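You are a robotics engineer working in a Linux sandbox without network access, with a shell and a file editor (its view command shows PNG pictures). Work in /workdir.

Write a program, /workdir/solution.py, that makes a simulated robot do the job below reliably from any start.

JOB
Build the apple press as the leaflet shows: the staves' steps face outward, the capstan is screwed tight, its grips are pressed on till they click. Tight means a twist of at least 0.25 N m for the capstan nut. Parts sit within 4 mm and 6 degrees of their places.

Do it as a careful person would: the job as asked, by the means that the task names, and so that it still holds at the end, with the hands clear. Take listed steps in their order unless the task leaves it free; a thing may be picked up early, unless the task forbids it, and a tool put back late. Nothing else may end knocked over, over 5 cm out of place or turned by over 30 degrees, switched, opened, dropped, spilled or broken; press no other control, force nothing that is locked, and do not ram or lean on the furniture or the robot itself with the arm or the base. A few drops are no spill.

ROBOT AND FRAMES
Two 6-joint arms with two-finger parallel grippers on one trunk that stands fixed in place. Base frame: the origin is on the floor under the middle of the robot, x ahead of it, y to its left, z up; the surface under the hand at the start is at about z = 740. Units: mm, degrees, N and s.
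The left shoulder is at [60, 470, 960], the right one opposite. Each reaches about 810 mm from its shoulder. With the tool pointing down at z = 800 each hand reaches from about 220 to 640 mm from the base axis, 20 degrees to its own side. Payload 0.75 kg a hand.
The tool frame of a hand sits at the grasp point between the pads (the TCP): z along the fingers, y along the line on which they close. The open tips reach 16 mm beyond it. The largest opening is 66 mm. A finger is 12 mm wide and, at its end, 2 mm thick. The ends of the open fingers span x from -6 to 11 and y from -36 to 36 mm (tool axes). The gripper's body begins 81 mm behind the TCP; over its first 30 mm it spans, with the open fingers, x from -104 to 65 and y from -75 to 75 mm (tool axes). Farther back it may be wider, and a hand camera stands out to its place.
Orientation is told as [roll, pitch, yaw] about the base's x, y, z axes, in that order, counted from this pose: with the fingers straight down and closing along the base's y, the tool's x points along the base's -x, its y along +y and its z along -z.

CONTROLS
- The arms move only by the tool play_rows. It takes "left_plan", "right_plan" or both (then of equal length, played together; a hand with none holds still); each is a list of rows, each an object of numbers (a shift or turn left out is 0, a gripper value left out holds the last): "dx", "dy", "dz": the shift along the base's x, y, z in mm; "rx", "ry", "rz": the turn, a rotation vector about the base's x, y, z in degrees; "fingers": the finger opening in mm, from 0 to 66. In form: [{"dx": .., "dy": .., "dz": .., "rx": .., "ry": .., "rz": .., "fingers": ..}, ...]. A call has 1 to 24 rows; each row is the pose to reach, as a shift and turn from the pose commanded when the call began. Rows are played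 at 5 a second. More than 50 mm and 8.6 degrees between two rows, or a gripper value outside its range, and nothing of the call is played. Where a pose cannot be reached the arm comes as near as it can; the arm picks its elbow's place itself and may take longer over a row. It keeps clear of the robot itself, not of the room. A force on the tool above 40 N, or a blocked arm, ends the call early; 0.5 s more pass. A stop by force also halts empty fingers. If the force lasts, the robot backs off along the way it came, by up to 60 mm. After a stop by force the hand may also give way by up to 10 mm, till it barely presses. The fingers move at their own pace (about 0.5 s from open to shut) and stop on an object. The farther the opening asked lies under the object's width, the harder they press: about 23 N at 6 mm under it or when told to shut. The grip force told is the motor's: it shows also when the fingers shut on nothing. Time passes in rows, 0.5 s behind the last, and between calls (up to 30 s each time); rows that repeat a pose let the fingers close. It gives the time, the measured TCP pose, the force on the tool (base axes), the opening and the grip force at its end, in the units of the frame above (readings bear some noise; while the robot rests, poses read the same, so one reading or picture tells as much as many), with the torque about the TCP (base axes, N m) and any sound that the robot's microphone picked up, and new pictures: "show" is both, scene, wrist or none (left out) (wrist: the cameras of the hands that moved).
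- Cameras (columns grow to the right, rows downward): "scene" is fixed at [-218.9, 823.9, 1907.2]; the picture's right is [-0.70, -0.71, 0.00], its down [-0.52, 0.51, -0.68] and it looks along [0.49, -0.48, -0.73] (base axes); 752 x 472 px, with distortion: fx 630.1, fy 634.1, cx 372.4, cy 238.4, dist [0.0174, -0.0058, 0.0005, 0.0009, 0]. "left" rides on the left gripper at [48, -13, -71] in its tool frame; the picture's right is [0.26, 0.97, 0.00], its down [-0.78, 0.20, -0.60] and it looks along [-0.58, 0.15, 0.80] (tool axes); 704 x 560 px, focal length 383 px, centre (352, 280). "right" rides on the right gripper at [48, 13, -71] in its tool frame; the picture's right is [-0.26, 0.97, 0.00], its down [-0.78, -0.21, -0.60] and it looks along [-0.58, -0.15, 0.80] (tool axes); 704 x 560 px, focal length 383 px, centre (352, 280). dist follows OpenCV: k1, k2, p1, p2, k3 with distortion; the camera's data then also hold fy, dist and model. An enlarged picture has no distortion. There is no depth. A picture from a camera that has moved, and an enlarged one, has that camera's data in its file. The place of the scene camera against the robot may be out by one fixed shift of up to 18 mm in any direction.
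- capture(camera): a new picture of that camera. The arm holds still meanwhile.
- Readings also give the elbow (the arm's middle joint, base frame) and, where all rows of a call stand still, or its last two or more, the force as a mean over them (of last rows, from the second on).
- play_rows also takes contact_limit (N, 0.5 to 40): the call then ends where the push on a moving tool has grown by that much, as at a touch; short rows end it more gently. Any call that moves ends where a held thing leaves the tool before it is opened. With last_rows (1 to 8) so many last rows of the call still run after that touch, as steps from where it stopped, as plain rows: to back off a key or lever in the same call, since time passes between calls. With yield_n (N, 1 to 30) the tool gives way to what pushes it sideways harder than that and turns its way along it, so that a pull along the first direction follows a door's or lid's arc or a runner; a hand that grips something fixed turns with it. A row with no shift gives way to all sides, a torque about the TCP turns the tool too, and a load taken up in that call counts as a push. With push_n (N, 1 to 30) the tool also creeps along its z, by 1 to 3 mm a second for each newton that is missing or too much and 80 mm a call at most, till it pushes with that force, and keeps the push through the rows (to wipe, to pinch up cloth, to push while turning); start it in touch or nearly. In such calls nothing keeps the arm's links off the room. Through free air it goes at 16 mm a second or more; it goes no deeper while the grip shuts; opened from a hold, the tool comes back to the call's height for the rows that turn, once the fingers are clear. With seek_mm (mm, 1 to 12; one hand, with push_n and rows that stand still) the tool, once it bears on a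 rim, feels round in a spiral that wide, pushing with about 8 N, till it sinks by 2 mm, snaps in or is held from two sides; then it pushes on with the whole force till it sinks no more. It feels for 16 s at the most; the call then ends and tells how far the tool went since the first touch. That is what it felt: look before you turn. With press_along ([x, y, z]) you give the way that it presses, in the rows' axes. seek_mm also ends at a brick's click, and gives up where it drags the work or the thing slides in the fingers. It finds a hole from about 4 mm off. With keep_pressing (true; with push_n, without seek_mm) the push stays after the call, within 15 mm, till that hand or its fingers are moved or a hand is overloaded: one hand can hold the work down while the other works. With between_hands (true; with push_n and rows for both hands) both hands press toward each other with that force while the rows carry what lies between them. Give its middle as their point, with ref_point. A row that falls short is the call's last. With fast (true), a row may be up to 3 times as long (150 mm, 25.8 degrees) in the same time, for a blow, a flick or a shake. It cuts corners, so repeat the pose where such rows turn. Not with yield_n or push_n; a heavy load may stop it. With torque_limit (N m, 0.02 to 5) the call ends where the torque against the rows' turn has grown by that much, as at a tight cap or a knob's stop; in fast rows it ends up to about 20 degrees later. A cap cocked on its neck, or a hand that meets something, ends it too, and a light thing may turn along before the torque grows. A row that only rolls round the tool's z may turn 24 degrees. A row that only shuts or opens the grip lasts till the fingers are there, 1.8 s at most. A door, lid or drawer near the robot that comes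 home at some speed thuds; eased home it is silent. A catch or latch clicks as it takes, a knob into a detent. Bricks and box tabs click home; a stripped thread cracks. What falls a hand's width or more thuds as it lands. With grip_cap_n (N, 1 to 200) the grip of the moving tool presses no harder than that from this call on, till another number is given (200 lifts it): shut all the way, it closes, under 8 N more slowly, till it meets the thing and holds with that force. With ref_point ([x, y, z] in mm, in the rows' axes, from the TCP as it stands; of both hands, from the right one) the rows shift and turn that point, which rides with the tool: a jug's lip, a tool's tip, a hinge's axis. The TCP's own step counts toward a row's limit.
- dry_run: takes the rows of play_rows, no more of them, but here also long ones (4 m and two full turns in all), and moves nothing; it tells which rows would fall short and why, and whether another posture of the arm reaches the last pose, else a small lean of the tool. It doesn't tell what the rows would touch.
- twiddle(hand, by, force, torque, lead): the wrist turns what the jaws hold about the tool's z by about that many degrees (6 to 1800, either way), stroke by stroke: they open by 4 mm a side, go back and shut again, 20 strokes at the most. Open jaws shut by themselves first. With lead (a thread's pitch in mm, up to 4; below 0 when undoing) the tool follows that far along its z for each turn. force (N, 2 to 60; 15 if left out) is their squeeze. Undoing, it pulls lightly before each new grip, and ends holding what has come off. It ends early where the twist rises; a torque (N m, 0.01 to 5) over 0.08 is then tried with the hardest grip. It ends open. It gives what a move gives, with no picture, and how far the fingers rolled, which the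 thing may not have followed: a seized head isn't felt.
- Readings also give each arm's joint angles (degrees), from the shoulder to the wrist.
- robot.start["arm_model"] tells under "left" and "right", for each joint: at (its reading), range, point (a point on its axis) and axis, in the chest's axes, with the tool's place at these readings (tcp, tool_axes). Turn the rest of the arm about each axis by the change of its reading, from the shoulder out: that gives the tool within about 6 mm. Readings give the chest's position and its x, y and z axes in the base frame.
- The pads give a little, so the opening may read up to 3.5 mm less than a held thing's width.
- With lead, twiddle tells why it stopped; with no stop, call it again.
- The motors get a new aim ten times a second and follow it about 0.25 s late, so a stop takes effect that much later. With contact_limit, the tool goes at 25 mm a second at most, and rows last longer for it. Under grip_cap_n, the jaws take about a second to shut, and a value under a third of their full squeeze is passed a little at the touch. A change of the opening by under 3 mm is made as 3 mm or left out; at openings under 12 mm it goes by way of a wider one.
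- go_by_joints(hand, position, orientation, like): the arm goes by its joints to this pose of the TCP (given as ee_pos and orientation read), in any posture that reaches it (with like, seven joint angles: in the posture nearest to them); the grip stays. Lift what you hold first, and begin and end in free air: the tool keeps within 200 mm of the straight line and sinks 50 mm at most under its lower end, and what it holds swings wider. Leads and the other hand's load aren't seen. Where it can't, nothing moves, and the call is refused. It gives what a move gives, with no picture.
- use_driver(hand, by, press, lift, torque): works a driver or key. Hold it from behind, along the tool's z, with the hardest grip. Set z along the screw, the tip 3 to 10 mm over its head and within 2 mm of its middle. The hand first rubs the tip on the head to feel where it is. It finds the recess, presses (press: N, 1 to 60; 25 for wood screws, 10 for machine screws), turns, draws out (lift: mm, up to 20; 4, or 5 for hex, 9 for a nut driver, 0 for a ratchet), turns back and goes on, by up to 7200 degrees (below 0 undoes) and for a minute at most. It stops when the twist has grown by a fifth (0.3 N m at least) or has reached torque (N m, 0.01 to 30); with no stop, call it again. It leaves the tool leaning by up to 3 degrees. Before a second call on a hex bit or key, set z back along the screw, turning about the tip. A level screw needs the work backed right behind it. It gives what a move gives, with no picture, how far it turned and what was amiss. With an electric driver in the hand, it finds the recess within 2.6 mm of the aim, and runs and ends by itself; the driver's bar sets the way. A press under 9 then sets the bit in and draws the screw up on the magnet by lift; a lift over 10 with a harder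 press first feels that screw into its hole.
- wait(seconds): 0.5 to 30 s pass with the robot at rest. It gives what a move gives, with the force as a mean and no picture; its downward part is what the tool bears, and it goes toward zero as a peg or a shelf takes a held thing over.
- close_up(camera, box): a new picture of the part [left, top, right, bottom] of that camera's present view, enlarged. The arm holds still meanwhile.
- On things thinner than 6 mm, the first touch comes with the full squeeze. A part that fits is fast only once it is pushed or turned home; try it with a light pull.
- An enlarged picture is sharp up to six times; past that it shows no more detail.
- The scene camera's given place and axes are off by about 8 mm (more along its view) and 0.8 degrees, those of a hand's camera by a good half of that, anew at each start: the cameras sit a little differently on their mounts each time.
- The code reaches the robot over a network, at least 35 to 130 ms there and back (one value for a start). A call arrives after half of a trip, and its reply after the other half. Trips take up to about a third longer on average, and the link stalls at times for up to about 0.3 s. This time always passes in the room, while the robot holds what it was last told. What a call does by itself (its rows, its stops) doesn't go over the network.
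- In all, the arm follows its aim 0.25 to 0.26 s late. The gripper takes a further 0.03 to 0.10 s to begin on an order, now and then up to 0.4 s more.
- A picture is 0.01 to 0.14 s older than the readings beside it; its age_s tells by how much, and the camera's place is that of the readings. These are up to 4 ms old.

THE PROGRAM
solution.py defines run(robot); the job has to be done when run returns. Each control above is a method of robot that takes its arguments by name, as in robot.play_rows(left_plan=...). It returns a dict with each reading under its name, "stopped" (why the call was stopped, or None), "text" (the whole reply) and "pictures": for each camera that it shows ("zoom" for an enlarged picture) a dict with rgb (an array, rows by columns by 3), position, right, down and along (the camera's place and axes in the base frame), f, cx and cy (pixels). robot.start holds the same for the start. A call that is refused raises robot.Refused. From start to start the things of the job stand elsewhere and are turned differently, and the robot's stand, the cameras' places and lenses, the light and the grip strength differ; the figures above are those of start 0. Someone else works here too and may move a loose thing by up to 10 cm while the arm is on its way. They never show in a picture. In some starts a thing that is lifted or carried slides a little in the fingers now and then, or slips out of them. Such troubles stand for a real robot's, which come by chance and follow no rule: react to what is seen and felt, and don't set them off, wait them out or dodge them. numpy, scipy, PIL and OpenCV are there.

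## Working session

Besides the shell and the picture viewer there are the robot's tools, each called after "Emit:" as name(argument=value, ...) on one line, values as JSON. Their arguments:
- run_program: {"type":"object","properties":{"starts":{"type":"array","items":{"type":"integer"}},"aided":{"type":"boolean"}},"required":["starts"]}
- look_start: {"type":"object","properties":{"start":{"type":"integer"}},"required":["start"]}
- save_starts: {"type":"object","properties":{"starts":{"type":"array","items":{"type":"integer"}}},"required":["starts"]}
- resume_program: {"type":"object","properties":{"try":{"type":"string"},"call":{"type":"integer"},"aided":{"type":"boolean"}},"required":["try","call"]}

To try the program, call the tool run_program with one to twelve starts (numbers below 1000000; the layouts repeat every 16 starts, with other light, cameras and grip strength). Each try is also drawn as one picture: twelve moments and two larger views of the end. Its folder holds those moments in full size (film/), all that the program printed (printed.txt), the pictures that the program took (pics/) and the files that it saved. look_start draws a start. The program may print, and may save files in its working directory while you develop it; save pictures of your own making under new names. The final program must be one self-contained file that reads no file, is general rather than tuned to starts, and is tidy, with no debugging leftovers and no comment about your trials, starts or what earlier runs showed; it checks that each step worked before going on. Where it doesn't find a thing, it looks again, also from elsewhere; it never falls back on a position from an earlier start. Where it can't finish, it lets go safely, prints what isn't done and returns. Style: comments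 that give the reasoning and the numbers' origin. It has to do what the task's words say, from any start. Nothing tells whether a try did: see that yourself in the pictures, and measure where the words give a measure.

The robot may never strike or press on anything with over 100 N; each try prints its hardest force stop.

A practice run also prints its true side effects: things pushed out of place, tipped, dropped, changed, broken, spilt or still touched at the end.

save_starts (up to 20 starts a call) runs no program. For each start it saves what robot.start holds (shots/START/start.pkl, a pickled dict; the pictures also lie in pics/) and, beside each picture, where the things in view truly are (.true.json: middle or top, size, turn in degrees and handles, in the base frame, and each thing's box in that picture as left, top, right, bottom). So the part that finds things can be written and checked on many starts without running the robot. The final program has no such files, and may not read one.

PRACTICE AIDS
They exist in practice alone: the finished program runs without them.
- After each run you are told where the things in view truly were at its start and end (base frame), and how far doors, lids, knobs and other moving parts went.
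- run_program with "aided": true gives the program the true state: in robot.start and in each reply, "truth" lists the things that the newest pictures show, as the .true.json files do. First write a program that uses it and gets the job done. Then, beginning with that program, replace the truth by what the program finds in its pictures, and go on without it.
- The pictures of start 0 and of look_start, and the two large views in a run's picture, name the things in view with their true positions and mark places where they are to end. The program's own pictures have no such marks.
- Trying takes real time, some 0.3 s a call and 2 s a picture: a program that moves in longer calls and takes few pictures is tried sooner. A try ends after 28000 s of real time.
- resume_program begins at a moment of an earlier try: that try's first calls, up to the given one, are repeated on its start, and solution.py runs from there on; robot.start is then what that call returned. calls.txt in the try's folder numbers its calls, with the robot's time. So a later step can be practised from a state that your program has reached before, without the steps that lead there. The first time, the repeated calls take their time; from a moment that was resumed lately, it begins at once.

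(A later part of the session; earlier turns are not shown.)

```bash
cd /workdir && cat src/35_kinds.py src/75_planning.py
```

```text
# ---------------------------------------------------------------- kinds of parts

TOOL_DOWN = np.diag([-1.0, 1, -1, 1])
ROUND = 24  # a round part counts as having this many like sides
LEANS = np.arange(-70, 71, 10) * DEG
UPRIGHT = np.eye(4)
MAP_STEP = 3.0
TIP = np.array([1.25, 0, 16])  # between the fingers' ends, in tool axes
PAD = TIP - [0, 0, 4]


class Kind:
    """A kind of part: how it looks, how it may lie and where it may then be pinched.

    Each way of lying, the usual one first, is the part's pose on a table and a list of
    pinches. A pinch is (x, y, z) of the point between the pads, the bearing in degrees of
    the line on which they close, counted from y, and the part's width there.
    """

    def __init__(self, name, shape, paint, sides, mass, *ways):
        self.name, self.shape, self.paint, self.sides, self.mass, self.ways = name, shape, paint, sides, mass, ways
        self.rests = np.array([rest for rest, _ in ways])
        self.likes = turn(2, np.arange(sides) * 2 * np.pi / sides)
        self.points, self.normals = shape.surface(5.0)
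        self.skin = KDTree(shape.surface(1.5)[0])
        # Half turns about its middle leave it in much the same space. Those that don't leave it looking the same are its flips.
        self.halves = shift(*shape.middle) @ np.array([turn(axis, np.pi) for axis in range(3)]) @ shift(*-shape.middle)
        self.reversible = self.skin.query(place(self.halves[0], self.points))[0].max() < 1.5
        self.flips = np.r_[[UPRIGHT], self.halves[:0 if self.reversible else 3 if sides == 1 else 1]]

    def plain(self, frame):
        """Of the poses in which the part looks just the same, the one that is most like its ways of lying."""
        if self.reversible and frame[2, 2] < 0:
            frame = frame @ self.halves[0]
        if self.sides == ROUND:
            return frame @ turn(2, np.arctan2(-frame[2, 1], -frame[2, 0]))
        return frame @ self.likes[(self.rests[:, 2, :3] @ (frame[2, :3] @ self.likes[:, :3, :3]).T).max(0).argmax()]

    def astray(self, frame, places):
        """How far the part lies at its worst from each of some places; a round part's spin doesn't count."""
        marks = self.points if self.sides < ROUND else self.shape.middle + np.outer([-1, 1], UP) * self.shape.radius
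        return norm(place(frame, marks) - place(places, marks)).max(-1)

    def is_level(self, frame):
        return angle_between(self.rests[:, 2, :3], frame[2, :3]).min() < 3 * DEG

    def levelled(self, frame, height):
        """The most like pose in which the part lies on a level floor."""
        rest = self.rests[angle_between(self.rests[:, 2, :3], frame[2, :3]).argmin()]
        level = turn(2, yaw_of(frame @ inverse(rest))) @ rest
        return shift(*((frame - level) @ np.r_[self.shape.middle, 1])[:2], height) @ level

    @cached_property
    def grasps(self):
        """Tool poses in the part's frame, each pinch leaning by steps about its line; the widths; and a cost for the risky ones.

        A leaning finger bites with its lower corner, so that it reaches about 5 mm under the pinch at any lean.
        A heavy part that is held far from its middle may sag in the fingers, or more easily swing about their closing line.
        """
        corner, middle = shift(3 * np.clip(LEANS / (20 * DEG), -1, 1)), self.shape.middle[None]
        frames, widths, costs = [], [], []
        for rest, pinches in self.ways:
            for x, y, z, bearing, width in pinches:
                pinch = inverse(rest) @ shift(x, y, z) @ turn(2, bearing * DEG)
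                frames.append(pinch @ TOOL_DOWN @ turn(1, LEANS) @ corner @ shift(*-PAD))
                widths.append(width)
                costs.append(0.6 * (rest is not self.ways[0][0]) + (self.mass * place(inverse(pinch), middle)[0]) ** 2 @ [0.16, 0.04, 0])
        return np.concatenate(frames), np.repeat(widths, len(LEANS)), np.repeat(costs - min(costs), len(LEANS))

    @cached_property
    def footprints(self):
        """Per way of lying, the height of its upper side and its pattern from above at each yaw."""
        result = []
        for rest in self.rests:
            upper = place(rest, self.points[self.normals @ rest[2, :3] > 0.5])
            period = 2 * np.pi / self.sides if rest[2, 2] > 0.9 else 2 * np.pi
            yaws = np.arange(0, period, 8 / self.shape.radius if period > 0.3 else 1)
            result.append((np.median(upper[:, 2]), [(frame, self.pattern(frame)) for frame in turn(2, yaws) @ rest]))
        return result

    def pattern(self, frame):
        """A filter that gives the mean over the part, less half the mean over a band around it."""
        half = int(self.shape.radius / MAP_STEP) + 5
        fine = np.zeros((4 * (2 * half + 1),) * 2, np.uint8)
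        for face in place(frame, self.shape.faces)[..., 1::-1]:
            cv2.fillConvexPoly(fine, np.round(4 * (face / MAP_STEP + half) + 1.5).astype(np.int32), 1)
        distance = cv2.distanceTransform(1 - fine, cv2.DIST_L2, 3) * MAP_STEP / 4
        inside, band = distance == 0, (distance > 4) & (distance < 11)
        return 16 * cv2.resize(inside / inside.sum() - 0.5 * band / band.sum(), None, fx=0.25, fy=0.25,
                               interpolation=cv2.INTER_AREA)


def lying(height, middle, tip=90):
    """A part tipped over about y, with a point of its axis at a height above the origin."""
    return shift(z=height) @ turn(1, tip * DEG) @ shift(z=-middle)


STRAINER = Kind("strainer plate", lathe([(7.6, 0), (53, 0), (53, 2), (14.2, 2)] + disc(14.2, 14, 0.4)[3:]),
                "steel", ROUND, 0.05, (UPRIGHT, [(0, 0, 9.5, 0, 28.4)]))
BOARD = Kind("pressing board", lathe(disc(53, 16)[:5] + [(20, 16)] + disc(20, 28)[3:]),
             "pale wood", ROUND, 0.1, (UPRIGHT, [(0, 0, 23.5, 0, 40)]))
SPACER = Kind("spacer block", lathe(disc(26, 26)), "dark wood", ROUND, 0.04,
              (UPRIGHT, [(0, 0, 14, 0, 52)]), (lying(26, 13), [(0, 0, 24, 0, 52)]))
COLLAR = Kind("thrust collar", lathe(disc(19, 9)), "brass", ROUND, 0.04, (UPRIGHT, [(0, 0, 7.3, 0, 38)]))
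STAVE = Kind("stave", stave_shape(), "dark wood", 1, 0.03,
             (UPRIGHT, [(x, y, z, bearing, width) for x, z, width in ((-2, 96.5, 7), (0, 80, 11))
                        for y in (-11, 0, 11) for bearing in (90, 270)]
              + [(x, 0, z, bearing, 40) for x, z in ((-2, 96), (0, 80)) for bearing in (0, 180)]),
             *[(lying(height, 52) @ turn(2, roll * DEG), [(x, 0, z, bearing, width) for x in along for bearing in (0, 180)])
               for height, along, z, width, rolls in ((5.5, (-34, 0, 24, 40), 7.3, 40, (0, 180)), (20, (-34, 0, 26), 30, 11, (90, 270)))
               for roll in rolls])
HOOP = Kind("basket hoop", lathe([(69.3, 0), (72.5, 0), (72.5, 16), (69.3, 16), (68.3, 15), (68.3, 1), (69.3, 0)], 8),
            "iron", 8, 0.08, (UPRIGHT, [(70.4, y, 12, bearing, 4.2) for y in (-14, 0, 14) for bearing in (90, 270)]))
NUT = Kind("capstan nut", nut_shape(), "red", 2, 0.08,
           (UPRIGHT, [(0, 0, 14, bearing, 29.6) for bearing in (-25, -12, 0, 12, 25)]
            + [(x, 0, 12, 0, 16.2) for x in (26, 40)]
            + [(PIN_RADIUS, 0, 27.5, side * bearing, 8) for bearing in range(60, 121, 15) for side in (1, -1)]),
           (lying(14.8, 11) @ turn(2, 90 * DEG), [(16, y, 14.8, 0, 8) for y in (-PIN_RADIUS, PIN_RADIUS)]))
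GRIP = Kind("capstan grip", grip_shape(), "black", ROUND, 0.015,
            (lying(12.4, 20, 88), [(5, 0, 12, 0, 25), (0, 0, 13, 90, 40)]), (UPRIGHT, [(0, 0, 26, 0, 25)]))
FULL_RACK = Kind("stave rack", sum((STAVE.shape.moved(frame) for frame in RACK_PLACES), RACK), "any wood", 1, 0, (UPRIGHT, []))
PAINT_OF = {BASE: "red", **{kind.shape: kind.paint for kind in (STRAINER, HOOP, COLLAR, NUT, GRIP)}}  # all else is wooden


# ---------------------------------------------------------------- choosing grasps

class Grasp:
    """A plan to move a part: who takes it, how, and to which pose it is brought."""

    def __init__(self, cost, arm, part, in_hand, width, goal):
        self.cost, self.arm, self.part, self.in_hand, self.width, self.goal = cost, arm, part, in_hand, width, goal
        self.final = True  # else the goal is a spot on the table, for a fresh grasp

    @property
    def tool(self):
        return self.part.frame @ inverse(self.in_hand)


class Shove:
    """A plan to push a part: who does it, from which pose of the tool, and by which shift; with a grasp, that pose is the held thing's."""

    def __init__(self, cost, arm, part, start, travel, grasp=None):
        self.cost, self.arm, self.part, self.start, self.travel, self.grasp = cost, arm, part, start, travel, grasp


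def taking_gap(width):
    return np.minimum(width + 16, OPEN)


def leaving_gap(width):
    return np.minimum(width + 8, OPEN)


def raised(tools, height):
    """Tool poses moved up as steeply as they can be without a finger sweeping through what lies between the two."""
    line = tools[..., :3, 1]
    return pose(position=height * unit(UP - line * line[..., 2:])) @ tools


def shut_hands():
    """Tool poses that have the fingers' ends at the origin, at every bearing and lean."""
    return (turn(2, np.arange(ROUND) * 2 * np.pi / ROUND)[:, None] @ TOOL_DOWN @ turn(1, LEANS)).reshape(-1, 4, 4) @ shift(*-TIP)


class Planner(Cell):
    """Last approaches are vertical wherever they can be, so that the height map need only be asked at their lowest pose."""

    setbacks = 0

    def pose_costs(self, arm, tools, gaps, rise, space, slants=(0, 0.2), heights=(0,)):
        """How awkward it is to come down on each tool pose from a height; infinite if it can't be done.

        Slants bound how far the fingers' closing line may be off level, as sines; room is checked at the given heights.
        """
        costs = np.full(tools.shape[:-2], np.inf)
        slant = abs(tools[..., 2, 1])
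        index = np.flatnonzero((slant >= slants[0]) & (slant < slants[1]) & (tools[..., 2, 2] < 0.3))
        tools = tools.reshape(-1, 4, 4)[index]
        low, high = arm.geometry.joints(tools), arm.geometry.joints(raised(tools, rise))
        total = np.where(arm.allows(low) & arm.allows(high) & (arm.distance(low, high) < 150 + 3 * rise),
                         np.maximum(arm.strain(low), arm.strain(high)) + 0.5 * (1 + tools[:, 2, 2]), np.inf)
        fingers, rest = np.full((2, len(index)), Relief.FAR)
        for height, gap in product(heights, gaps):
            left = (total < np.inf) & (fingers > 0.5) & (rest > 2)
            if left.any():
                room = self.bodies[arm.hand].room(space, arm.geometry.joints(raised(tools[left], height)),
                                                  np.broadcast_to(gap, costs.shape).ravel()[index[left]])
                fingers[left], rest[left] = np.minimum([fingers[left], rest[left]], room)
        costs.flat[index] = np.where((fingers > 0.5) & (rest > 2), total + 3 * np.exp(-fingers / 2.5) + 4 * np.exp(-rest / 5), np.inf)
        return costs

    def take_costs(self, arm, part, relief, slanted=False):
        """Per like pose of the part and per grasp."""
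        grasps, widths, extra = part.kind.grasps
        # A part that seems sunk into the table was measured low, and the table round it would be too.
        sunk = max(self.table - place(part.frame, part.kind.points)[:, 2].min(), 0)
        tools, gaps = shift(z=sunk) @ part.frame @ part.kind.likes[:, None] @ grasps, [taking_gap(widths)]
        costs = self.pose_costs(arm, tools, gaps, 50, relief)
        if slanted:
            around = Around(self.relief_of(self.things([part])), part)
            costs = np.minimum(costs, 0.5 + 2 * abs(tools[..., 2, 1])
                               + self.pose_costs(arm, tools, gaps, 50, around, (0.05, 0.8), (0, 12, 25, 40)))
        return costs + extra

    def leave_costs(self, arm, kind, goals, rise, relief):
        """Per goal and per grasp."""
        grasps, widths, _ = kind.grasps
        return self.pose_costs(arm, goals[:, None] @ grasps, [leaving_gap(widths), widths], rise, relief)

    def best_grasp(self, arm, part, take, goals, leave):
        """After setbacks chance has a say, so that a failed grasp isn't tried over and over."""
        total = take.min(0) + leave.min(0) + RANDOM.uniform(-0.3, 0.3, take.shape[1]) * self.setbacks
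        grasp, kind = total.argmin(), part.kind
        like = kind.likes[take[:, grasp].argmin()]
        return Grasp(total[grasp], arm, part, inverse(like @ kind.grasps[0][grasp]), kind.grasps[1][grasp],
                     goals[leave[:, grasp].argmin()] @ inverse(like))

    def plan(self, parts, goals, rise):
        """The best way to bring one of these parts to one of the goals, or else to a spot from which it gets there; None if there is none.

        A part that has tumbled goes first, since it may lie against the others.
        """
        kind, arms = parts[0].kind, list(self.arms.values())
        leaves = {arm: self.leave_costs(arm, kind, goals, rise, self.relief) for arm in arms}
        for choice in [[part] for part in parts if not kind.is_level(part.frame)] + [parts]:
            takes = {(arm, part): self.take_costs(arm, part, self.relief, not kind.is_level(part.frame)) for arm in arms for part in choice}
            plan = cheapest(self.best_grasp(arm, part, take, goals, leaves[arm]) for (arm, part), take in takes.items())
            if plan is None or plan.cost > 4.5:
                plan = cheapest([plan, self.plan_relay(takes, leaves)])
            if plan:
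                return plan
        return None

    def plan_relay(self, takes, leaves):
        """A move to a spot on the table, chosen for the cheapest chain of further grasps that ends at the goal."""
        first, part = min(takes, key=lambda key: takes[key].min())
        kind, arms = part.kind, list(leaves)
        if takes[first, part].min() == np.inf:
            takes = {(arm, part): self.take_costs(arm, part, self.relief, True) for arm in arms}
        spots = self.free_spots(kind, first, min(arms, key=lambda arm: leaves[arm].min()))
        if not len(spots) or min(takes[arm, part].min() for arm in arms) == np.inf:
            return None
        goals = (spots[:, None] @ kind.likes).reshape(-1, 4, 4)
        there = {arm: self.leave_costs(arm, kind, goals, 50, self.relief) for arm in arms}
        per_spot = np.hstack([there[arm].reshape(len(spots), kind.sides, -1).min(1) for arm in arms])
        # Each further grasp is a further risk, priced at 2. A move that leads nowhere is still better than none.
        onward = np.minimum((per_spot + np.hstack([leaves[arm].min(0) for arm in arms])).min(1), 30) + 2
        hops = np.array([(per_spot + costs).min(1) for costs in per_spot]) + 2
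        for _ in range(2):
            onward = np.minimum(onward, (hops + onward).min(1))
        plan = cheapest(self.best_grasp(arm, part, takes[arm, part], goals, there[arm] + onward.repeat(kind.sides)[:, None])
                        for arm in arms)
        if plan:
            plan.final = False
        return plan

    def free_spots(self, kind, *arms):
        """Poses in easy reach of these arms in which a part can be laid down, in each of its ways and at a few yaws."""
        low, high = self.area
        radius = norm(place(kind.rests, kind.points)[..., :2]).max()
        spots = level_grid(low + radius + 15, high, self.table, 15).reshape(-1, 3)
        if kind is HOOP:  # too wide for the table between the press and the rack, but the emptied rack bears it
            spots = np.r_[spots, place(self.rack, level_grid([-20, -20], [21, 21], RACK_TOP, 20).reshape(-1, 3))]
        ring = np.linspace(0, radius + 5, 5)[:, None, None] * turn(2, np.arange(16) * np.pi / 8)[:, :3, 0]
        spots = spots[(self.relief.height(spots[:, None] + ring.reshape(-1, 3), 9) <= spots[:, 2:] + 0.5).all(1)]
        reach = np.max([abs(norm((spots - arm.geometry.shoulder)[:, :2]) - 420) for arm in arms], 0)
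        rests = [rest for rest in kind.rests for _ in range(1 if kind.sides == ROUND and rest[2, 2] > 0.9 else 3)]
        return np.array([shift(*spot) @ turn(2, RANDOM.uniform(0, 2 * np.pi)) @ rest
                         for spot in distinct(spots[np.argsort(reach)], 50, 6 if kind is STAVE else 12) for rest in rests]).reshape(-1, 4, 4)

    def easiest(self, arm, goals, rise):
        """Of several goals, the one best reached with the part as it now sits in the fingers; None if none is in reach."""
        tools = shift(z=3) @ goals @ inverse(arm.held.frame)
        costs = (self.pose_costs(arm, tools, [arm.gap, leaving_gap(arm.gap)], rise, self.relief)
                 + arm.distance(arm.geometry.joints(tools), arm.joints) / 300)
        return goals[costs.argmin()] if costs.min(initial=np.inf) < np.inf else None

    def pushes(self, part, others):
        """Straight pushes along which a part is free to slide among the others, the best first.

        Each is its cost, a frame at the part's back with x along the push, and its length. A push that ends
        out of any grasp's reach is worth the more, the nearer it comes to the shoulder on its side of the press.
        """
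        points, (low, high), result = place(part.frame, part.kind.points), self.area, []
        shoulder = self.arms["left" if part.middle[1] > self.base[1, 3] else "right"].geometry.shoulder
        for bearing, length in product(np.arange(16) * np.pi / 8, (35, 70, 110)):
            frame = shift(*part.middle[:2], points[:, 2].min()) @ turn(2, bearing)
            swept = points + np.linspace(0, length, 12)[1:, None, None] * frame[:3, 0]
            # What lies under the bowl's rim already may slide on under it.
            free = swept[..., 2] + 2 > np.where(points[:, 2] + 2 > others.height(points, 3), others.height(swept, 3), 0)
            if free.all() and (swept[..., :2] > low + 25).all() and (swept[..., :2] < high).all():
                moved, local = Part(part.kind, shift(*length * frame[:3, 0]) @ part.frame), place(inverse(frame), points)
                cost = min(*(self.take_costs(arm, moved, others).min() for arm in self.arms.values()),
                           14 + (norm(moved.middle - shoulder) - norm(part.middle - shoulder)) / 25)
                # The farther behind its middle a part is pushed, the sooner it turns aside.
                back = local[abs(local[:, 1]) < 22, 0].min()
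                result.append((cost + length / 70 - back / 20 + RANDOM.uniform(0, 0.5), frame @ shift(back), length))
        return sorted(result, key=lambda push: push[0])

    def plan_shove(self, part):
        """The best push for a part that no grasp can get at; None if there is none.

        It is made with a shut hand or better with a stave, which is wider, reaches farther and keeps the hand high.
        """
        others, best = self.relief_of(self.things([part])), None
        staves = [other for other in self.loose if other.kind is STAVE and other is not part and other.frame[2, 2] > 0.99]
        takes = {(arm, stave): self.take_costs(arm, stave, self.relief) for arm in self.arms.values() for stave in staves}
        for (cost, frame, length), arm, back in product(self.pushes(part, others), self.arms.values(), (14, 26)):
            if best and best.cost < cost + 3:
                break
            # The pusher comes down behind the part, farther if it has to lean over it, and runs a little over the table.
            start, travel = frame @ shift(-back, 0, 4), shift(*(length + back - 6) * frame[:3, 0])
            tools = start @ shift(z=3) @ shut_hands()
            costs = self.pose_costs(arm, tools, [0], 40, self.relief) + self.pose_costs(arm, travel @ tools, [0], 40, others)
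            best = cheapest([best, Shove(cost + back / 20 + costs.min() + 4, arm, part, tools[costs.argmin()], travel)])
            goals = (start @ shift(y=np.array([-12, 0, 12]))[:, None] @ turn(2, np.array([0, np.pi]))).reshape(-1, 4, 4)
            goals = goals[np.minimum(self.relief.clearance(place(goals, STAVE.points)),
                                     others.clearance(place(travel @ goals, STAVE.points))).min(1) > 2]
            if staves and len(goals):
                leave = self.leave_costs(arm, STAVE, goals, 50, self.relief) + self.leave_costs(arm, STAVE, travel @ goals, 50, others)
                for stave in staves:
                    grasp = self.best_grasp(arm, stave, takes[arm, stave], goals, leave)
                    best = cheapest([best, Shove(cost + back / 20 + grasp.cost, arm, part, grasp.goal, travel, grasp)])
        return best


def cheapest(plans):
    return min((plan for plan in plans if plan and plan.cost < np.inf), key=lambda plan: plan.cost, default=None)
```

```bash
cd /workdir && cat src/80_handling.py
```

```text
# ---------------------------------------------------------------- taking and setting down

def apart(kind, first, second):
    """How far any point of a part lies from where it would be at another pose."""
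    return norm(place(first, kind.points) - place(second, kind.points)).max(-1)


class Handling(Planner):
    """Moves parts, and deals with those that have been moved or have slipped."""

    def find(self, kind, every=False):
        """The loose parts of a kind. A lost one is looked for nearby; all over the table too, if no other is left or every one is wanted."""
        def known():
            return [part for part in self.loose if part.kind is kind]

        while self.missing()[kind] and kind in self.last_seen and self.search(kind, (110, 220)):
            pass
        while self.missing()[kind] and (every or not known()) and self.search(kind, (110, 300, 1000)):
            pass
        self.last_seen.pop(kind, None)
        if not known():
            raise Trouble(f"the {kind.name} isn't to be found")
        return known()

    def look_at(self, arm, kind, frame, tool, again=False):
        """A picture of a part from a little behind and above a tool pose, where the arm errs as it will there; again, from elsewhere."""
        back, up, side = RANDOM.uniform([0, 15, -25 - 35 * again], [100, 90, 25 + 35 * again], (150, 3)).T
        joints = arm.geometry.joints(shift(z=up) @ tool @ shift(0, side, -back))
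        joints = joints[arm.allows(joints)]
        joints = joints[self.bodies[arm.hand].clearance(self.relief, joints, OPEN) > 10]
        if not len(joints):
            joints = self.nearest(arm, vantage_points(arm, frame[:3, 3], (180, 320), (45, 90)))[None]
        upper = place(frame, kind.points[kind.normals @ frame[2, :3] > -0.1])
        seen = in_view(arm, joints, upper[::len(upper) // 60 + 1], self.relief).mean(1)
        away, fresh = (norm((arm.geometry.tool(joints) - other)[:, :3, 3]) for other in (tool, arm.tool))
        self.go(arm, joints[np.argmax(seen - away / 600 + again * fresh / 300 - 0.1 * arm.strain(joints))], OPEN)
        return self.shoot(arm)

    def approach(self, plan):
        """Come to just above the grasp, measuring the part from farther off and again from there."""
        arm, part, kind, planned = plan.arm, plan.part, plan.part.kind, plan.part.frame
        for again in (False, True):
            picture = self.look_at(arm, kind, planned, plan.tool, again)
            if fit := measure(kind, [picture.covered(self.things([part]))], planned, 3, 3, 0.15):
                part.frame = fit.frame
                self.remap()
                break
        else:
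            self.lose(part)
        if self.observe([picture], part) or not fit or apart(kind, part.frame, planned) > 8:
            raise Trouble(f"things round the {kind.name} aren't where they were")
        self.go(arm, arm.geometry.joints(raised(plan.tool, 30)), taking_gap(plan.width))
        fit = fit_shape(kind.shape, [self.shoot(arm).covered(self.things([part]))], part.frame,
                        resting_doubt(kind, part.frame, 1, 1))
        if fit.count > 40 and fit.share < 0.3:
            raise Trouble(f"the {kind.name} has moved")

    def pinch(self, plan):
        """Come down to the grasp and close on the part. If it isn't as wide as it should be, it doesn't lie as was thought."""
        arm, tool = plan.arm, plan.tool
        try:
            arm.slide(raised(tool, 8))
            arm.settle(raised(tool, 8), PAD, 1.2)
            arm.slide(tool, 3)
            arm.settle(tool, PAD, 1.0, 2)
            arm.set_fingers(0, 5)
            if not -4.5 < arm.gap - plan.width < 2.5:  # the pads give, so the gap reads up to 3.5 mm under the width
                raise Trouble(f"the {arm.hand} fingers closed to {arm.gap:.0f} mm, not {plan.width:.0f}")
        except Trouble:
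            self.lose(plan.part)
            arm.set_fingers(taking_gap(plan.width))
            arm.slide(raised(tool, 25), free=False)
            raise

    def take(self, plan):
        arm, part = plan.arm, plan.part
        self.approach(plan)
        self.pinch(plan)
        in_hand = inverse(arm.tool) @ part.frame
        arm.held, arm.pinched = Part(part.kind, shift(y=(plan.in_hand - in_hand)[1, 3]) @ in_hand), arm.gap  # the pads centre it
        self.loose.remove(part)
        self.remap()
        if part.kind is not STAVE or part.frame[2, 2] < 0.9:  # an upright stave may stand in a groove
            self.draw_out(arm)
        self.lift_clear(arm)
        if self.check_hold(arm) and norm(step_of(inverse(in_hand) @ arm.held.frame)[3:]) > 15 * DEG:
            raise Trouble(f"the {part.kind.name} has swung in the fingers")

    def draw_out(self, arm):
        """Move a part sideways that lies on the table under or close beside something, like the spout, on which it would catch."""
        moves = pose(position=(turn(2, np.arange(16) * np.pi / 8)[:, None] @ shift(np.arange(0, 71, 5), 0, 4))[..., :3, 3])
        points = place(moves @ arm.tool @ arm.held.frame, arm.held.kind.points)
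        under, close = ((self.relief.height(points, layer) > points[..., 2] + 4).mean(-1) for layer in (0, 5))
        if close[0, 0] and points[..., 2].min() < self.table + 8:
            steps = close[:, 1:] + 0.002 * self.pose_costs(arm, moves[:, 1:] @ arm.tool, [arm.gap], 40, self.relief)
            costs = np.where(close[:, 1:], np.inf, np.where(under[:, 1:] > under[0, 0], np.inf, steps).cumsum(1))
            if costs.min() < np.inf:
                goal = moves[:, 1:].reshape(-1, 4, 4)[costs.argmin()] @ arm.tool
                arm.rise(4, 2)
                arm.slide(goal, 4, free=False)

    def lift_clear(self, arm):
        """Go straight up till the held part is out of whatever it stood in or on."""
        heights = np.arange(35, 140, 10)
        points = place(shift(z=heights) @ arm.tool @ arm.held.frame, arm.held.kind.points)
        arm.rise(heights[np.argmax(self.relief.clearance(points).min(1) > 2)], 6)

    def check_hold(self, arm):
        """Measure how the part sits in the fingers. Gives the picture with the part covered, or None if it can't be made out."""
        held = arm.held
        if held.kind is STAVE and arm.pinched - 2.5 > arm.gap > 1:
            # Seen from its end, a stave hardly shows a slide; but the fingers have passed from its body to its thin top.
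            arm.pinched, held.frame = arm.gap, held.frame @ shift(z=-17)
            raise Trouble("the stave has slid down in the fingers")
        picture = self.shoot(arm)
        tool = picture.frame @ inverse(self.calibration.mount(arm.hand))
        # The pads fix the part along their line; it may shift between them and swing about that line.
        lever = np.eye(6)
        lever[:3, 3:] = np.cross(np.eye(3), held.frame[:3, 3] - PAD).T
        for slide, swing in ((1.5, 2.5), (5, 12), (7, 35)):
            doubt = respread(lever @ spread(slide, 0.6, slide, 1.5, swing, 1.5) @ lever.T, held.frame)
            fit = fit_shape(held.kind.shape, [picture.covered(self.things())], tool @ held.frame, doubt)
            if fit.share > 0.5:
                held.frame = inverse(tool) @ fit.frame
                return picture.covered([(held.kind.shape, fit.frame)])
        return None

    def sight_support(self, arm, picture, support):
        """Measure what the held part goes on in the same picture as the part, so that the arm's errors drop out."""
        if support is None:
            self.sight_base(picture.covered(self.things()[1:]), self.base, self.calibration.base_doubt(arm.hand, arm.readings))
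        else:
            self.refit(support, picture, spread(2, 2, 2, 1, 1, 2.5))

    def refit(self, part, picture, doubt):
        """Measure a part on the press anew; says whether it was seen."""
        fit = fit_shape(part.kind.shape, [picture.covered(self.things([part]))], self.base @ part.frame, doubt)
        if fit.share < 0.47 or fit.count < 30:
            return False
        change = inverse(self.base) @ fit.frame @ inverse(part.frame)
        for moved in [part] + self.placed(GRIP) * (part.kind is NUT):  # the grips ride on the nut
            moved.frame = change @ moved.frame
        for slot, stave in product(SLOTS, self.placed(STAVE) * (part.kind is HOOP)):  # and the staves' tops go with the hoop
            if apart(STAVE, slot, stave.frame) < 20:
                stave.frame = nudge(np.r_[slot[:3, 3], np.cross(UP, part.frame[:3, 3]) / STAVE_TOP]) @ pose(slot[:3, :3])
        self.remap()
        return True

    def insert(self, plan, seats, entry, rest, support=None):
        """Lower the held part to rest mm above one of its seats, and give that seat in the base's frame.

        Seats are given on the support, or else on the base. Entry is the height over a seat at which the part first engages.
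        """
        arm, held = plan.arm, plan.arm.held

        def goals():
            return self.base @ (np.eye(4) if support is None else support.frame) @ seats

        def tool_at(rise, offset=(0, 0)):
            return shift(*offset, rise) @ goals()[chosen] @ inverse(held.frame)

        chosen = apart(held.kind, goals(), plan.goal).argmin()
        self.go(arm, arm.geometry.joints(tool_at(entry + 18)))
        # A picture tells least about distance, so further tries go along the line of sight first.
        sight = unit((arm.tool @ held.frame - arm.tool @ arm.geometry.mount)[:2, 3])
        for along, across in ((0, 0), (0, 0), (2, 0), (-2, 0), (0, 2), (0, -2), (4, 0), (-4, 0)):
            offset = along * sight + across * sight[::-1] * [1, -1]
            for _ in range(3):
                before = tool_at(0)
                if not (picture := self.check_hold(arm)):
                    raise Trouble(f"the {held.kind.name} can't be made out in the fingers")
                self.sight_support(arm, picture, support)
                if apart(held.kind, held.frame, plan.in_hand) > 6:
                    if (goal := self.easiest(arm, shift(z=rest) @ goals(), entry + 10)) is None:
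                        raise Trouble(f"the {held.kind.name} sits too badly in the fingers")
                    chosen = apart(held.kind, goals(), goal).argmin()
                if apart(held.kind, tool_at(0) @ held.frame, before @ held.frame) < 4:
                    break
                self.go(arm, arm.geometry.joints(tool_at(entry + 14)))
            arm.slide(tool_at(entry + 5, offset), 4)
            arm.settle(tool_at(entry + 5, offset), held.frame[:3, 3])
            arm.slide(tool_at(max(entry - 9, rest), offset), 2, free=False)
            if (arm.tool @ held.frame - goals()[chosen])[2, 3] < entry - 4:
                arm.slide(tool_at(rest), 5, free=False)
                return inverse(self.base) @ goals()[chosen]
            arm.slide(tool_at(entry + 14), 4, free=False)
        raise Trouble(f"the {held.kind.name} doesn't go in")

    def lay_down(self, arm, spot):
        """Set the held part on the table."""
        held = arm.held
        self.go(arm, arm.geometry.joints(shift(z=25) @ spot @ inverse(held.frame)))
        with suppress(Trouble):
            self.check_hold(arm)
        tool = spot @ inverse(held.frame)
        arm.slide(shift(z=6) @ tool, 5)
        arm.settle(shift(z=6) @ tool, held.frame[:3, 3], 2.0)
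        arm.slide(shift(z=-3) @ tool, 1.5, free=False)
        spot = pose(spot[:3, :3], np.r_[(arm.tool @ held.frame)[:2, 3], spot[2, 3]])
        self.release(arm, self.loose, spot, 40)

    def release(self, arm, parts, frame, rise):
        """Let go of the held part, which then is one of these parts and at this pose."""
        arm.set_fingers(leaving_gap(arm.gap + 1), 4)
        parts.append(Part(arm.held.kind, frame))
        arm.held = None
        self.remap()
        arm.rise(rise)

    def put_aside(self, arm):
        """Set the held part on a free spot: in its usual way of lying, or in another, or else at whatever slant the hand can manage."""
        kind, spots = arm.held.kind, self.free_spots(arm.held.kind, arm)
        level = (spots[:, None] @ kind.likes).reshape(-1, 4, 4)
        usual = angle_between(level[:, 2, :3], kind.rests[0, 2, :3]) < 0.1
        hanging = pose((shut_hands()[::7] @ arm.held.frame)[:, :3, :3]) @ shift(*-kind.shape.middle)
        hanging = shift(z=-place(hanging, kind.points)[..., 2].min(1)) @ hanging
        floors = shift(*np.unique(place(spots, kind.shape.middle[None])[:, 0, :2].round(-1), axis=0).T, self.table)
        for goals in (level[usual], level[~usual], (floors[:, None] @ hanging).reshape(-1, 4, 4)):
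            if (goal := self.easiest(arm, goals, 30)) is not None:
                self.lay_down(arm, goal)
                if not kind.is_level(goal):  # it topples
                    self.lose(self.loose[-1])
                return
        raise Trouble(f"the {kind.name} can't be set down anywhere")

    def recover(self):
        """After a trouble, leave the hands empty and in free air."""
        for arm in (arm for arm in self.arms.values() if arm.hand not in self.away):
            if arm.held:
                arm.set_fingers(0)
                if arm.gap < 1:
                    self.last_seen[arm.held.kind] = Part(arm.held.kind, arm.tool @ arm.held.frame).middle
                    arm.held = None
            if arm.held:
                self.lift_clear(arm)
                self.put_aside(arm)
            elif self.bodies[arm.hand].clearance(self.relief, arm.joints[None], arm.gap)[0] < 15:
                arm.rise(40)

    def shove(self, parts):
        """Make the best push that there is for any of these parts. A stave that serves for it is stood back in its place."""
        plan = cheapest(map(self.plan_shove, parts))
        if plan is None:
            raise Trouble(f"no hand can get at the {parts[0].kind.name}")
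        arm, part, tool = plan.arm, plan.part, plan.start
        if plan.grasp:
            self.take(plan.grasp)
            self.go(arm, arm.geometry.joints(shift(z=45) @ plan.start @ inverse(arm.held.frame)))
            self.check_hold(arm)
            tool = plan.start @ inverse(arm.held.frame)
        else:
            self.go(arm, arm.geometry.joints(shift(z=40) @ tool), 0)
        arm.slide(tool, 5)
        arm.settle(tool, TIP, 2.0, 2)
        part.frame = plan.travel @ part.frame
        self.lose(part)
        arm.slide(plan.travel @ tool, 4, free=False)
        arm.slide(shift(*-8 * unit(plan.travel[:3, 3])) @ arm.tool, 4, free=False)
        arm.rise(45)
        if plan.grasp:
            home = inverse(self.base) @ plan.grasp.part.frame
            self.release(arm, self.loose, self.base @ self.insert(plan.grasp, home[None], RACK_TOP - RACK_PLACES[0, 2, 3], 0), 40)

    def bring(self, kind, seats, entry, rest, finish, support=None):
        """Take a part of a kind to one of its seats, by way of pushes and spots on the table if need be, and finish it there."""
        for _ in range(6):
            parts, goals = self.find(kind), self.base @ (np.eye(4) if support is None else support.frame) @ seats
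            for part in parts:
                if kind.astray(part.frame, goals).min() < 4:  # it fell into its place
                    self.loose.remove(part)
                    self.built.append(Part(kind, inverse(self.base) @ goals[apart(kind, part.frame, goals).argmin()]))
                    return
            plan = self.plan(parts, shift(z=rest + 1) @ goals, entry - rest + 18)
            if plan is None:
                self.shove(parts)
                continue
            self.take(plan)
            if plan.final:
                finish(plan.arm, self.insert(plan, seats, entry, rest, support))
                return
            self.lay_down(plan.arm, plan.goal)
        raise Trouble(f"no grasp gets the {kind.name} to its place")

    def bring_forward(self, coming):
        """Move one of the parts that the press would shut in, and say whether there was any.

        For each kind, coming gives what will stand on the press when its turn comes.
        """
        def shut_in(part):
            later = self.relief_of(self.things([other for other in self.loose if other is not part]) + coming[part.kind])
            return min(self.take_costs(arm, part, later).min() for arm in self.arms.values()) > 4.5

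        parts = [part for kind in coming for part in self.find(kind, every=True) if shut_in(part)]
        for part in parts:
            takes = {(arm, part): self.take_costs(arm, part, self.relief) for arm in self.arms.values()}
            if plan := self.plan_relay(takes, {arm: np.zeros((1, len(part.kind.grasps[1]))) for arm in self.arms.values()}):
                self.take(plan)
                self.lay_down(plan.arm, plan.goal)
                return True
        if parts:
            self.shove(parts)
        return bool(parts)
```

```bash
cd /workdir && cat src/90_job.py
```

```text
# ---------------------------------------------------------------- the job

SLOTS = turn(2, np.arange(8) * 45 * DEG) @ shift(SLOT_RADIUS)
NUT_START, NUT_SEAT, PITCH = 114.0, 102.7, 1.8  # on the spindle's cone, on the collar, and per turn
CRANK_RADIUS = 47.0  # between the nut's hub and the staves
TWIST = 600.0  # N mm: over twice what is asked, since it is known only to about a quarter
PATIENCE = 14  # troubles in one step, before the job is given up


class Job(Handling):
    def __init__(self, robot):
        super().__init__(robot)
        self.within_reach = self.tight = self.tried = self.centred = False
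        self.clicked = 0

    def todo(self):
        """The steps that remain, in the leaflet's order, each with its name."""
        lacking = Counter(PARTS) - Counter(part.kind for part in self.built)
        steps = [(self.rack is None, "look over the table", self.prepare),
                 (not self.within_reach, "bring the parts within reach", self.bring_within_reach),
                 *[(lacking[kind], f"put the {kind.name} on the spindle", partial(self.stack, kind))
                   for kind in (STRAINER, BOARD, SPACER, COLLAR)],
                 (lacking[STAVE], "stand a stave in a slot", self.stand_stave),
                 (lacking[HOOP], "put the hoop on the staves", self.put_hoop),
                 (lacking[NUT], "put the capstan nut on the spindle", self.put_nut),
                 (not self.tight, "screw the capstan nut tight", self.screw_down),
                 (len(self.placed(GRIP)) - self.clicked, "press the grip on till it clicks", self.press_grip),
                 (lacking[GRIP], "put a grip on the capstan", self.put_grip),
                 (not self.tried, "try the nut with the grips on", self.try_nut),
                 (not self.centred, "centre the basket", self.centre_basket)]
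        return [(name, step) for count, name, step in steps for _ in range(count)]

    def work(self):
        """Always take the first step that isn't done, so that what has come undone is made good."""
        troubles, upset = Counter(), False
        while (todo := self.todo()) and troubles[len(todo)] < PATIENCE:
            (name, step), self.setbacks = todo[0], troubles[len(todo)]
            try:
                if upset:
                    self.recover()
                upset = False
                step()
            except (Trouble, self.robot.Refused) as trouble:
                print(f"Trying to {name}: {trouble}.")
                troubles[len(todo)] += 1
                upset = True
        self.stand_clear()
        print("Not done: " + "; ".join(name for name, _ in todo) + "." if todo else "The press is built.")

    def stand_clear(self):
        """Set down what is held and take the hands away. A part that can't be set down stays held, since it would fall."""
        for _ in range(4):
            try:
                self.recover()
                for arm in self.arms.values():
                    self.withdraw(arm)
                return
            except (Trouble, self.robot.Refused) as trouble:
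                print(f"Trying to take the hands away: {trouble}.")

    @property
    def nearer_arm(self):
        return min(self.arms.values(), key=lambda arm: norm(arm.geometry.shoulder - self.base[:3, 3]))

    def prepare(self):
        self.find_base()
        for arm in sorted(self.arms.values(), key=lambda arm: norm(arm.geometry.shoulder - self.base[:3, 3])):
            self.calibrate(arm)
        self.survey()

    def bring_within_reach(self):
        """Parts behind the press can be got at only while it is low."""
        stack = [(BOARD.shape, self.base @ shift(z=14)), (SPACER.shape, self.base @ shift(z=68))]
        basket = stack + [(STAVE.shape, self.base @ slot) for slot in SLOTS]
        coming = {**dict.fromkeys((STRAINER, BOARD, SPACER, COLLAR), stack), **dict.fromkeys((HOOP, NUT, GRIP), basket)}
        for _ in range(8 - self.setbacks):  # what can't be moved now gets another chance when its turn comes
            if not self.bring_forward(coming):
                break
        self.within_reach = True

    def leave(self, arm, seat, rise):
        """Let go of a part over its seat and see that it has got there, the right way round."""
        tool, kind = arm.tool, arm.held.kind
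        try:
            self.release(arm, self.built, seat, rise)
            part, pictures = self.built[-1], [self.shoot(arm)]
            doubt = spread(1.5, 1.5, 3, 1.5, 1.5, 0.1 if kind.sides == ROUND else 5 if kind is NUT else 1.5)
            while not self.refit(part, pictures[-1], doubt) or self.flipped(part, pictures):
                if len(pictures) == 3:
                    raise Trouble(f"the {kind.name} isn't seen in its place")
                pictures.append(self.look_at(arm, kind, self.base @ seat, tool, True))
            if kind is NUT:  # it may sit at any turn
                seat = seat @ turn(2, yaw_of(inverse(seat) @ part.frame))
            # A grip rests a little higher till it is pressed on.
            if kind.astray(part.frame, seat) > (7 if kind is GRIP else 4):
                raise Trouble(f"the {kind.name} doesn't sit in its place")
            part.frame = seat
            self.remap()
        except Trouble:
            if not arm.held:
                self.lose(self.built[-1])
            raise

    def flipped(self, part, pictures):
        fits = flip_fits(part.kind, [picture.covered(self.things([part])) for picture in pictures], self.base @ part.frame)
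        return max(fit.surplus for fit in fits) > fits[0].surplus + CLEAR_LEAD

    def stack(self, kind):
        level = max((place(part.frame, part.kind.points)[:, 2].max() for part in self.built), default=0.0)
        entry = SPINDLE_TOP - level
        self.bring(kind, shift(z=level) @ kind.likes, entry, 2, partial(self.leave, rise=entry + 18))

    def stand_stave(self):
        """Fill the slot that would be hardest to get at with all the others filled."""
        empty = [slot for slot in SLOTS if all(apart(STAVE, slot, part.frame) > 20 for part in self.placed(STAVE))]

        def hardship(slot):
            relief = self.relief_of(self.things() + [(STAVE.shape, self.base @ other) for other in empty if other is not slot])
            return sum(min(self.leave_costs(arm, STAVE, self.base @ slot[None], 36, relief).min(), 6) for arm in self.arms.values())

        self.bring(STAVE, max(empty, key=hardship)[None], SLOT_TOP, 1, partial(self.leave, rise=36))

    def put_hoop(self):
        """The inner finger has no room beside a stave, so the hoop is let go half way down their tops."""
        self.bring(HOOP, shift(z=STAVE_STEP) @ HOOP.likes, STAVE_TOP - STAVE_STEP, 10, partial(self.leave, rise=34))

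    def put_nut(self):
        seats = shift(z=NUT_START) @ turn(2, np.arange(ROUND) * 2 * np.pi / ROUND)
        self.bring(NUT, seats, SPINDLE_TOP - NUT_START, -4, partial(self.leave, rise=35))

    # ---- the capstan nut

    def screw_down(self):
        """Push the bar round with a shut hand, half a turn a stroke, along the side on which the hand moves away from its shoulder.

        The hand leans back, so on the other side the finger's shank would meet the bar first.
        """
        nut, centre, arm = self.placed(NUT)[0], self.base[:3, 3], self.nearer_arm
        outward = shift(*centre) @ turn(2, np.arctan2(*(centre - arm.geometry.shoulder)[1::-1]))

        def tools(angles, level, lean):
            spots = shift(CRANK_RADIUS * np.cos(angles), CRANK_RADIUS * np.sin(angles), level)
            return outward @ spots @ TOOL_DOWN @ turn(1, -lean) @ shift(*-TIP)

        lean = next((lean for lean in np.arange(20, 50, 5) * DEG
                     if arm.strain(arm.geometry.joints(tools(0.0, NUT_START + 48, lean))) < 1.0), 50 * DEG)
        if self.setbacks:
            self.sight_nut(arm)
        for _ in range(30):
            level = nut.frame[2, 3]
            # The finger comes down 28 degrees behind the bar and leaves it some 30 degrees past straight ahead.
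            first = (yaw_of(inverse(outward) @ self.base @ nut.frame) + 10 * DEG) % np.pi + 18 * DEG
            self.go(arm, arm.geometry.joints(tools(first, level + 45, lean)), 0)
            arm.slide(tools(first, level + 8, lean), 6)
            arm.settle(tools(first, level + 8, lean), TIP, 2.0, 2)
            if level > NUT_SEAT + 2.2:
                arc = np.linspace(first, -5 * DEG, int(first / (6 * DEG)) + 2)[1:]
                arm.follow(arm.geometry.joints(tools(arc, level + 8, lean)), free=False)
                tight = False
            else:
                tight = self.wind(arm, TIP, first + 5 * DEG, 14 * DEG)
            last = np.arctan2(*place(inverse(outward) @ arm.tool, TIP[None])[0, 1::-1]) % (2 * np.pi)
            arm.slide(tools(last + 12 * DEG, level + 8, lean), 4, free=False)
            arm.rise(40)
            turned = wrap(last - first + np.pi / 2) - np.pi / 2
            nut.frame = (shift(z=level + PITCH * turned / (2 * np.pi))
                         @ turn(2, yaw_of(inverse(self.base) @ outward) + last - (15 if tight else 27) * DEG))
            self.remap()
            self.sight_nut(arm, self.shoot(arm))
            if tight:
                self.tight = True
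                return
        raise Trouble("the capstan nut doesn't get tight")

    def sight_nut(self, arm, picture=None):
        """Measure how far the nut has been turned; if it isn't where it was thought to be, from elsewhere and at any turn."""
        nut = self.placed(NUT)[0]
        if picture and self.refit(nut, picture, spread(0.5, 0.5, 2, 1, 1, 10)):
            return
        for _ in range(3):
            self.go(arm, self.nearest(arm, vantage_points(arm, place(self.base, nut.middle[None]), (200, 300), (45, 80))), OPEN)
            if self.refit(nut, self.shoot(arm), spread(0.7, 0.7, 3, 1.5, 1.5, 45)):
                return
        if nut.frame[2, 3] > NUT_START - 2 * PITCH:  # any lower, the thread holds it
            self.lose(nut)
        raise Trouble("the capstan nut isn't seen on the spindle")

    def wind(self, arm, point, sweep, ahead):
        """Carry a point of the tool clockwise round the spindle by steps, feeling the twist; says whether the nut got tight.

        The bar lies ahead of the point by an angle. Each step is sized to add what force is still wanted.
        """
        start, force = arm.tool, 0.0
        spoke = (place(start, point[None])[0] - self.base[:3, 3]) * [1, 1, 0]
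        lever, angle = norm(spoke) * np.cos(ahead), 0.0
        try:
            for _ in range(60):
                now = place(arm.tool, point[None])[0] - self.base[:3, 3]
                angle += wrap(np.arctan2(spoke[1], spoke[0]) - np.arctan2(now[1], now[0]) - angle)
                if angle > sweep or force * lever > TWIST:
                    break
                normal = np.cross(turn(2, -angle - ahead)[:3, :3] @ unit(spoke), UP)
                levers = normal @ arm.levers(point)
                lag = levers / arm.STIFFNESS
                step = min(0.6 * (TWIST / lever - force) * 1000 * (lag @ levers) / lever + 2 * DEG, 10 * DEG)
                aim = arm.geometry.joints(shift(*(turn(2, -angle - step)[:3, :3] @ spoke - spoke)) @ start) + force * lag
                arm.follow(aim[None], free=False)
                force = max(normal @ arm.felt(point, aim), 0)
        except Stopped:
            return force * lever > TWIST / 2
        arm.push(point, np.zeros(3))
        return force * lever > TWIST

    def put_grip(self):
        """The fingers slip at about 18 N, less than a grip may need, so it is set on its pin and pressed from above."""
        nut = self.placed(NUT)[0]
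        pins = [pin for pin in shift(np.array([PIN_RADIUS, -PIN_RADIUS]), 0, BAR_TOP)
                if all(norm((nut.frame @ pin - grip.frame)[:3, 3]) > 20 for grip in self.placed(GRIP))]
        self.heard.clear()
        self.bring(GRIP, np.concatenate([pin @ GRIP.likes for pin in pins]), PIN_TOP - BAR_TOP, 0, partial(self.leave, rise=35), nut)

    def press_grip(self):
        """Press straight down on the grip with the lower corner of a shut hand, harder and harder till it snaps."""
        grip = self.placed(GRIP)[-1]
        if "snap" not in self.heard:
            spot = place(self.base @ grip.frame, np.array([[0, 0, GRIP_TOP + 8]]))
            arm, corner, _ = self.poise(spot, lambda leans: TIP - np.outer(np.sign(leans), [6, 0, 0]), lambda arm: np.zeros(1))
            with suppress(Stopped):
                arm.slide(shift(z=-9) @ arm.tool, 2, free=False)
                for force in range(8, 45, 6):
                    if "snap" not in self.heard:
                        arm.push(corner, -force * UP)
            arm.rise(30)
            if "snap" not in self.heard:
                self.sight_nut(arm)
                if not self.refit(grip, self.look_at(arm, GRIP, self.base @ grip.frame, arm.tool), spread(2.5, 2.5, 2, 2, 2, 0.1)):
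                    self.lose(grip)
                raise Trouble("the grip doesn't click")
        self.clicked += 1

    def poise(self, spots, points, cost):
        """Bring a point of a shut hand to one of these spots, from above, in the least awkward way; gives the arm, the point and which spot.

        The point may depend on the hand's lean; the cost is a further one, per arm and spot.
        """
        leans = np.tile(LEANS, ROUND)
        points = points(leans)
        tools = shift(*spots.T)[:, None] @ shut_hands() @ shift(*(TIP - points).T)
        costs = {arm: self.pose_costs(arm, tools, [0], 30, self.relief) + abs(leans) + cost(arm)[:, None] for arm in self.arms.values()}
        arm = min(costs, key=lambda arm: costs[arm].min())
        if costs[arm].min() == np.inf:
            raise Trouble("no hand can get there")
        spot, way = np.unravel_index(costs[arm].argmin(), tools.shape[:2])
        self.go(arm, arm.geometry.joints(shift(z=30) @ tools[spot, way]), 0)
        arm.slide(tools[spot, way], 5)
        arm.settle(tools[spot, way], points[way], 1.0)
        return arm, points[way], spot

    def try_nut(self):
        """Pressing the grips on can ease the nut, so push one of them round till it is tight again."""
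        if self.setbacks:
            self.sight_nut(self.nearer_arm)
        frame = self.base @ self.placed(NUT)[0].frame
        spots = place(frame @ NUT.likes @ turn(2, 24 * DEG), np.array([[PIN_RADIUS, 0, BAR_TOP + 14]]))[:, 0]
        spokes = unit(spots - frame[:3, 3])
        # A push across the arm's reach is the one that is felt best.
        arm, _, _ = self.poise(spots, lambda leans: np.tile(TIP, (len(leans), 1)),
                               lambda arm: 1 - abs(spokes @ unit(frame[:3, 3] - arm.geometry.shoulder)))
        start = arm.tool
        tight = self.wind(arm, TIP, 35 * DEG, 8 * DEG)
        arm.slide(start, 4, free=False)
        arm.rise(40)
        if not tight:
            raise Trouble("the capstan nut doesn't get tight")
        self.tried = True

    # ---- the basket

    def centre_basket(self):
        """The staves can lean in their slots, so that a touch may leave the hoop 7 mm off centre. Push it back, watching it."""
        hoop = self.placed(HOOP)[0]
        for _ in range(6):
            self.sight_hoop(hoop)
            if norm(hoop.frame[:2, 3]) < 2.2:
                self.centred = True
                return
            # The push goes on the outside of the hoop, or on the inside of a stave across from there.
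            sides = [self.base @ hoop.frame @ like for like in HOOP.likes if (hoop.frame @ like)[:2, 0] @ unit(hoop.frame[:2, 3]) > 0.7]
            spots = np.concatenate([place(side, np.array([[85.0, 0, 4], [-48, 0, 4]])) for side in sides])
            arm, _, spot = self.poise(spots, lambda leans: np.tile(TIP, (len(leans), 1)), lambda arm: np.zeros(1))
            start, way = arm.tool, -sides[spot // 2][:3, 0]
            wanted = -self.base[:3, :3] @ hoop.frame[:3, 3] @ way
            self.refit(hoop, self.shoot(arm), spread(2, 2, 1, 1, 1, 2))
            before = self.base @ hoop.frame
            for travel in np.arange(1.5, 13 + wanted, 1.5):
                arm.slide(shift(*travel * way) @ start, 2, free=False)
                self.refit(hoop, self.shoot(arm), spread(1.5, 1.5, 0.5, 0.5, 0.5, 1))
                if (self.base @ hoop.frame - before)[:3, 3] @ way > wanted - 1:
                    break
            arm.slide(start, 4, free=False)
            arm.rise(40)
        raise Trouble("the hoop doesn't stay centred")

    def sight_hoop(self, hoop):
        """Measure the hoop against the base in one picture from high above."""
        arm = self.nearer_arm
        rim = place(self.base @ hoop.frame @ HOOP.likes, np.array([[72.0, 0, 16]]))[:, 0]
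        for _ in range(3):
            joints = vantage_points(arm, rim.mean(0), (190, 300), (50, 90), 12000)
            self.go(arm, self.nearest(arm, joints[in_view(arm, joints, rim).all(1)]), OPEN)
            picture = self.shoot(arm)
            self.sight_support(arm, picture, None)
            if self.refit(hoop, self.picture(*self.shots[-1]), spread(4, 4, 1, 1, 1, 3)):
                return
        raise Trouble("the hoop isn't seen in its place")


def run(robot):
    Job(robot).work()
```

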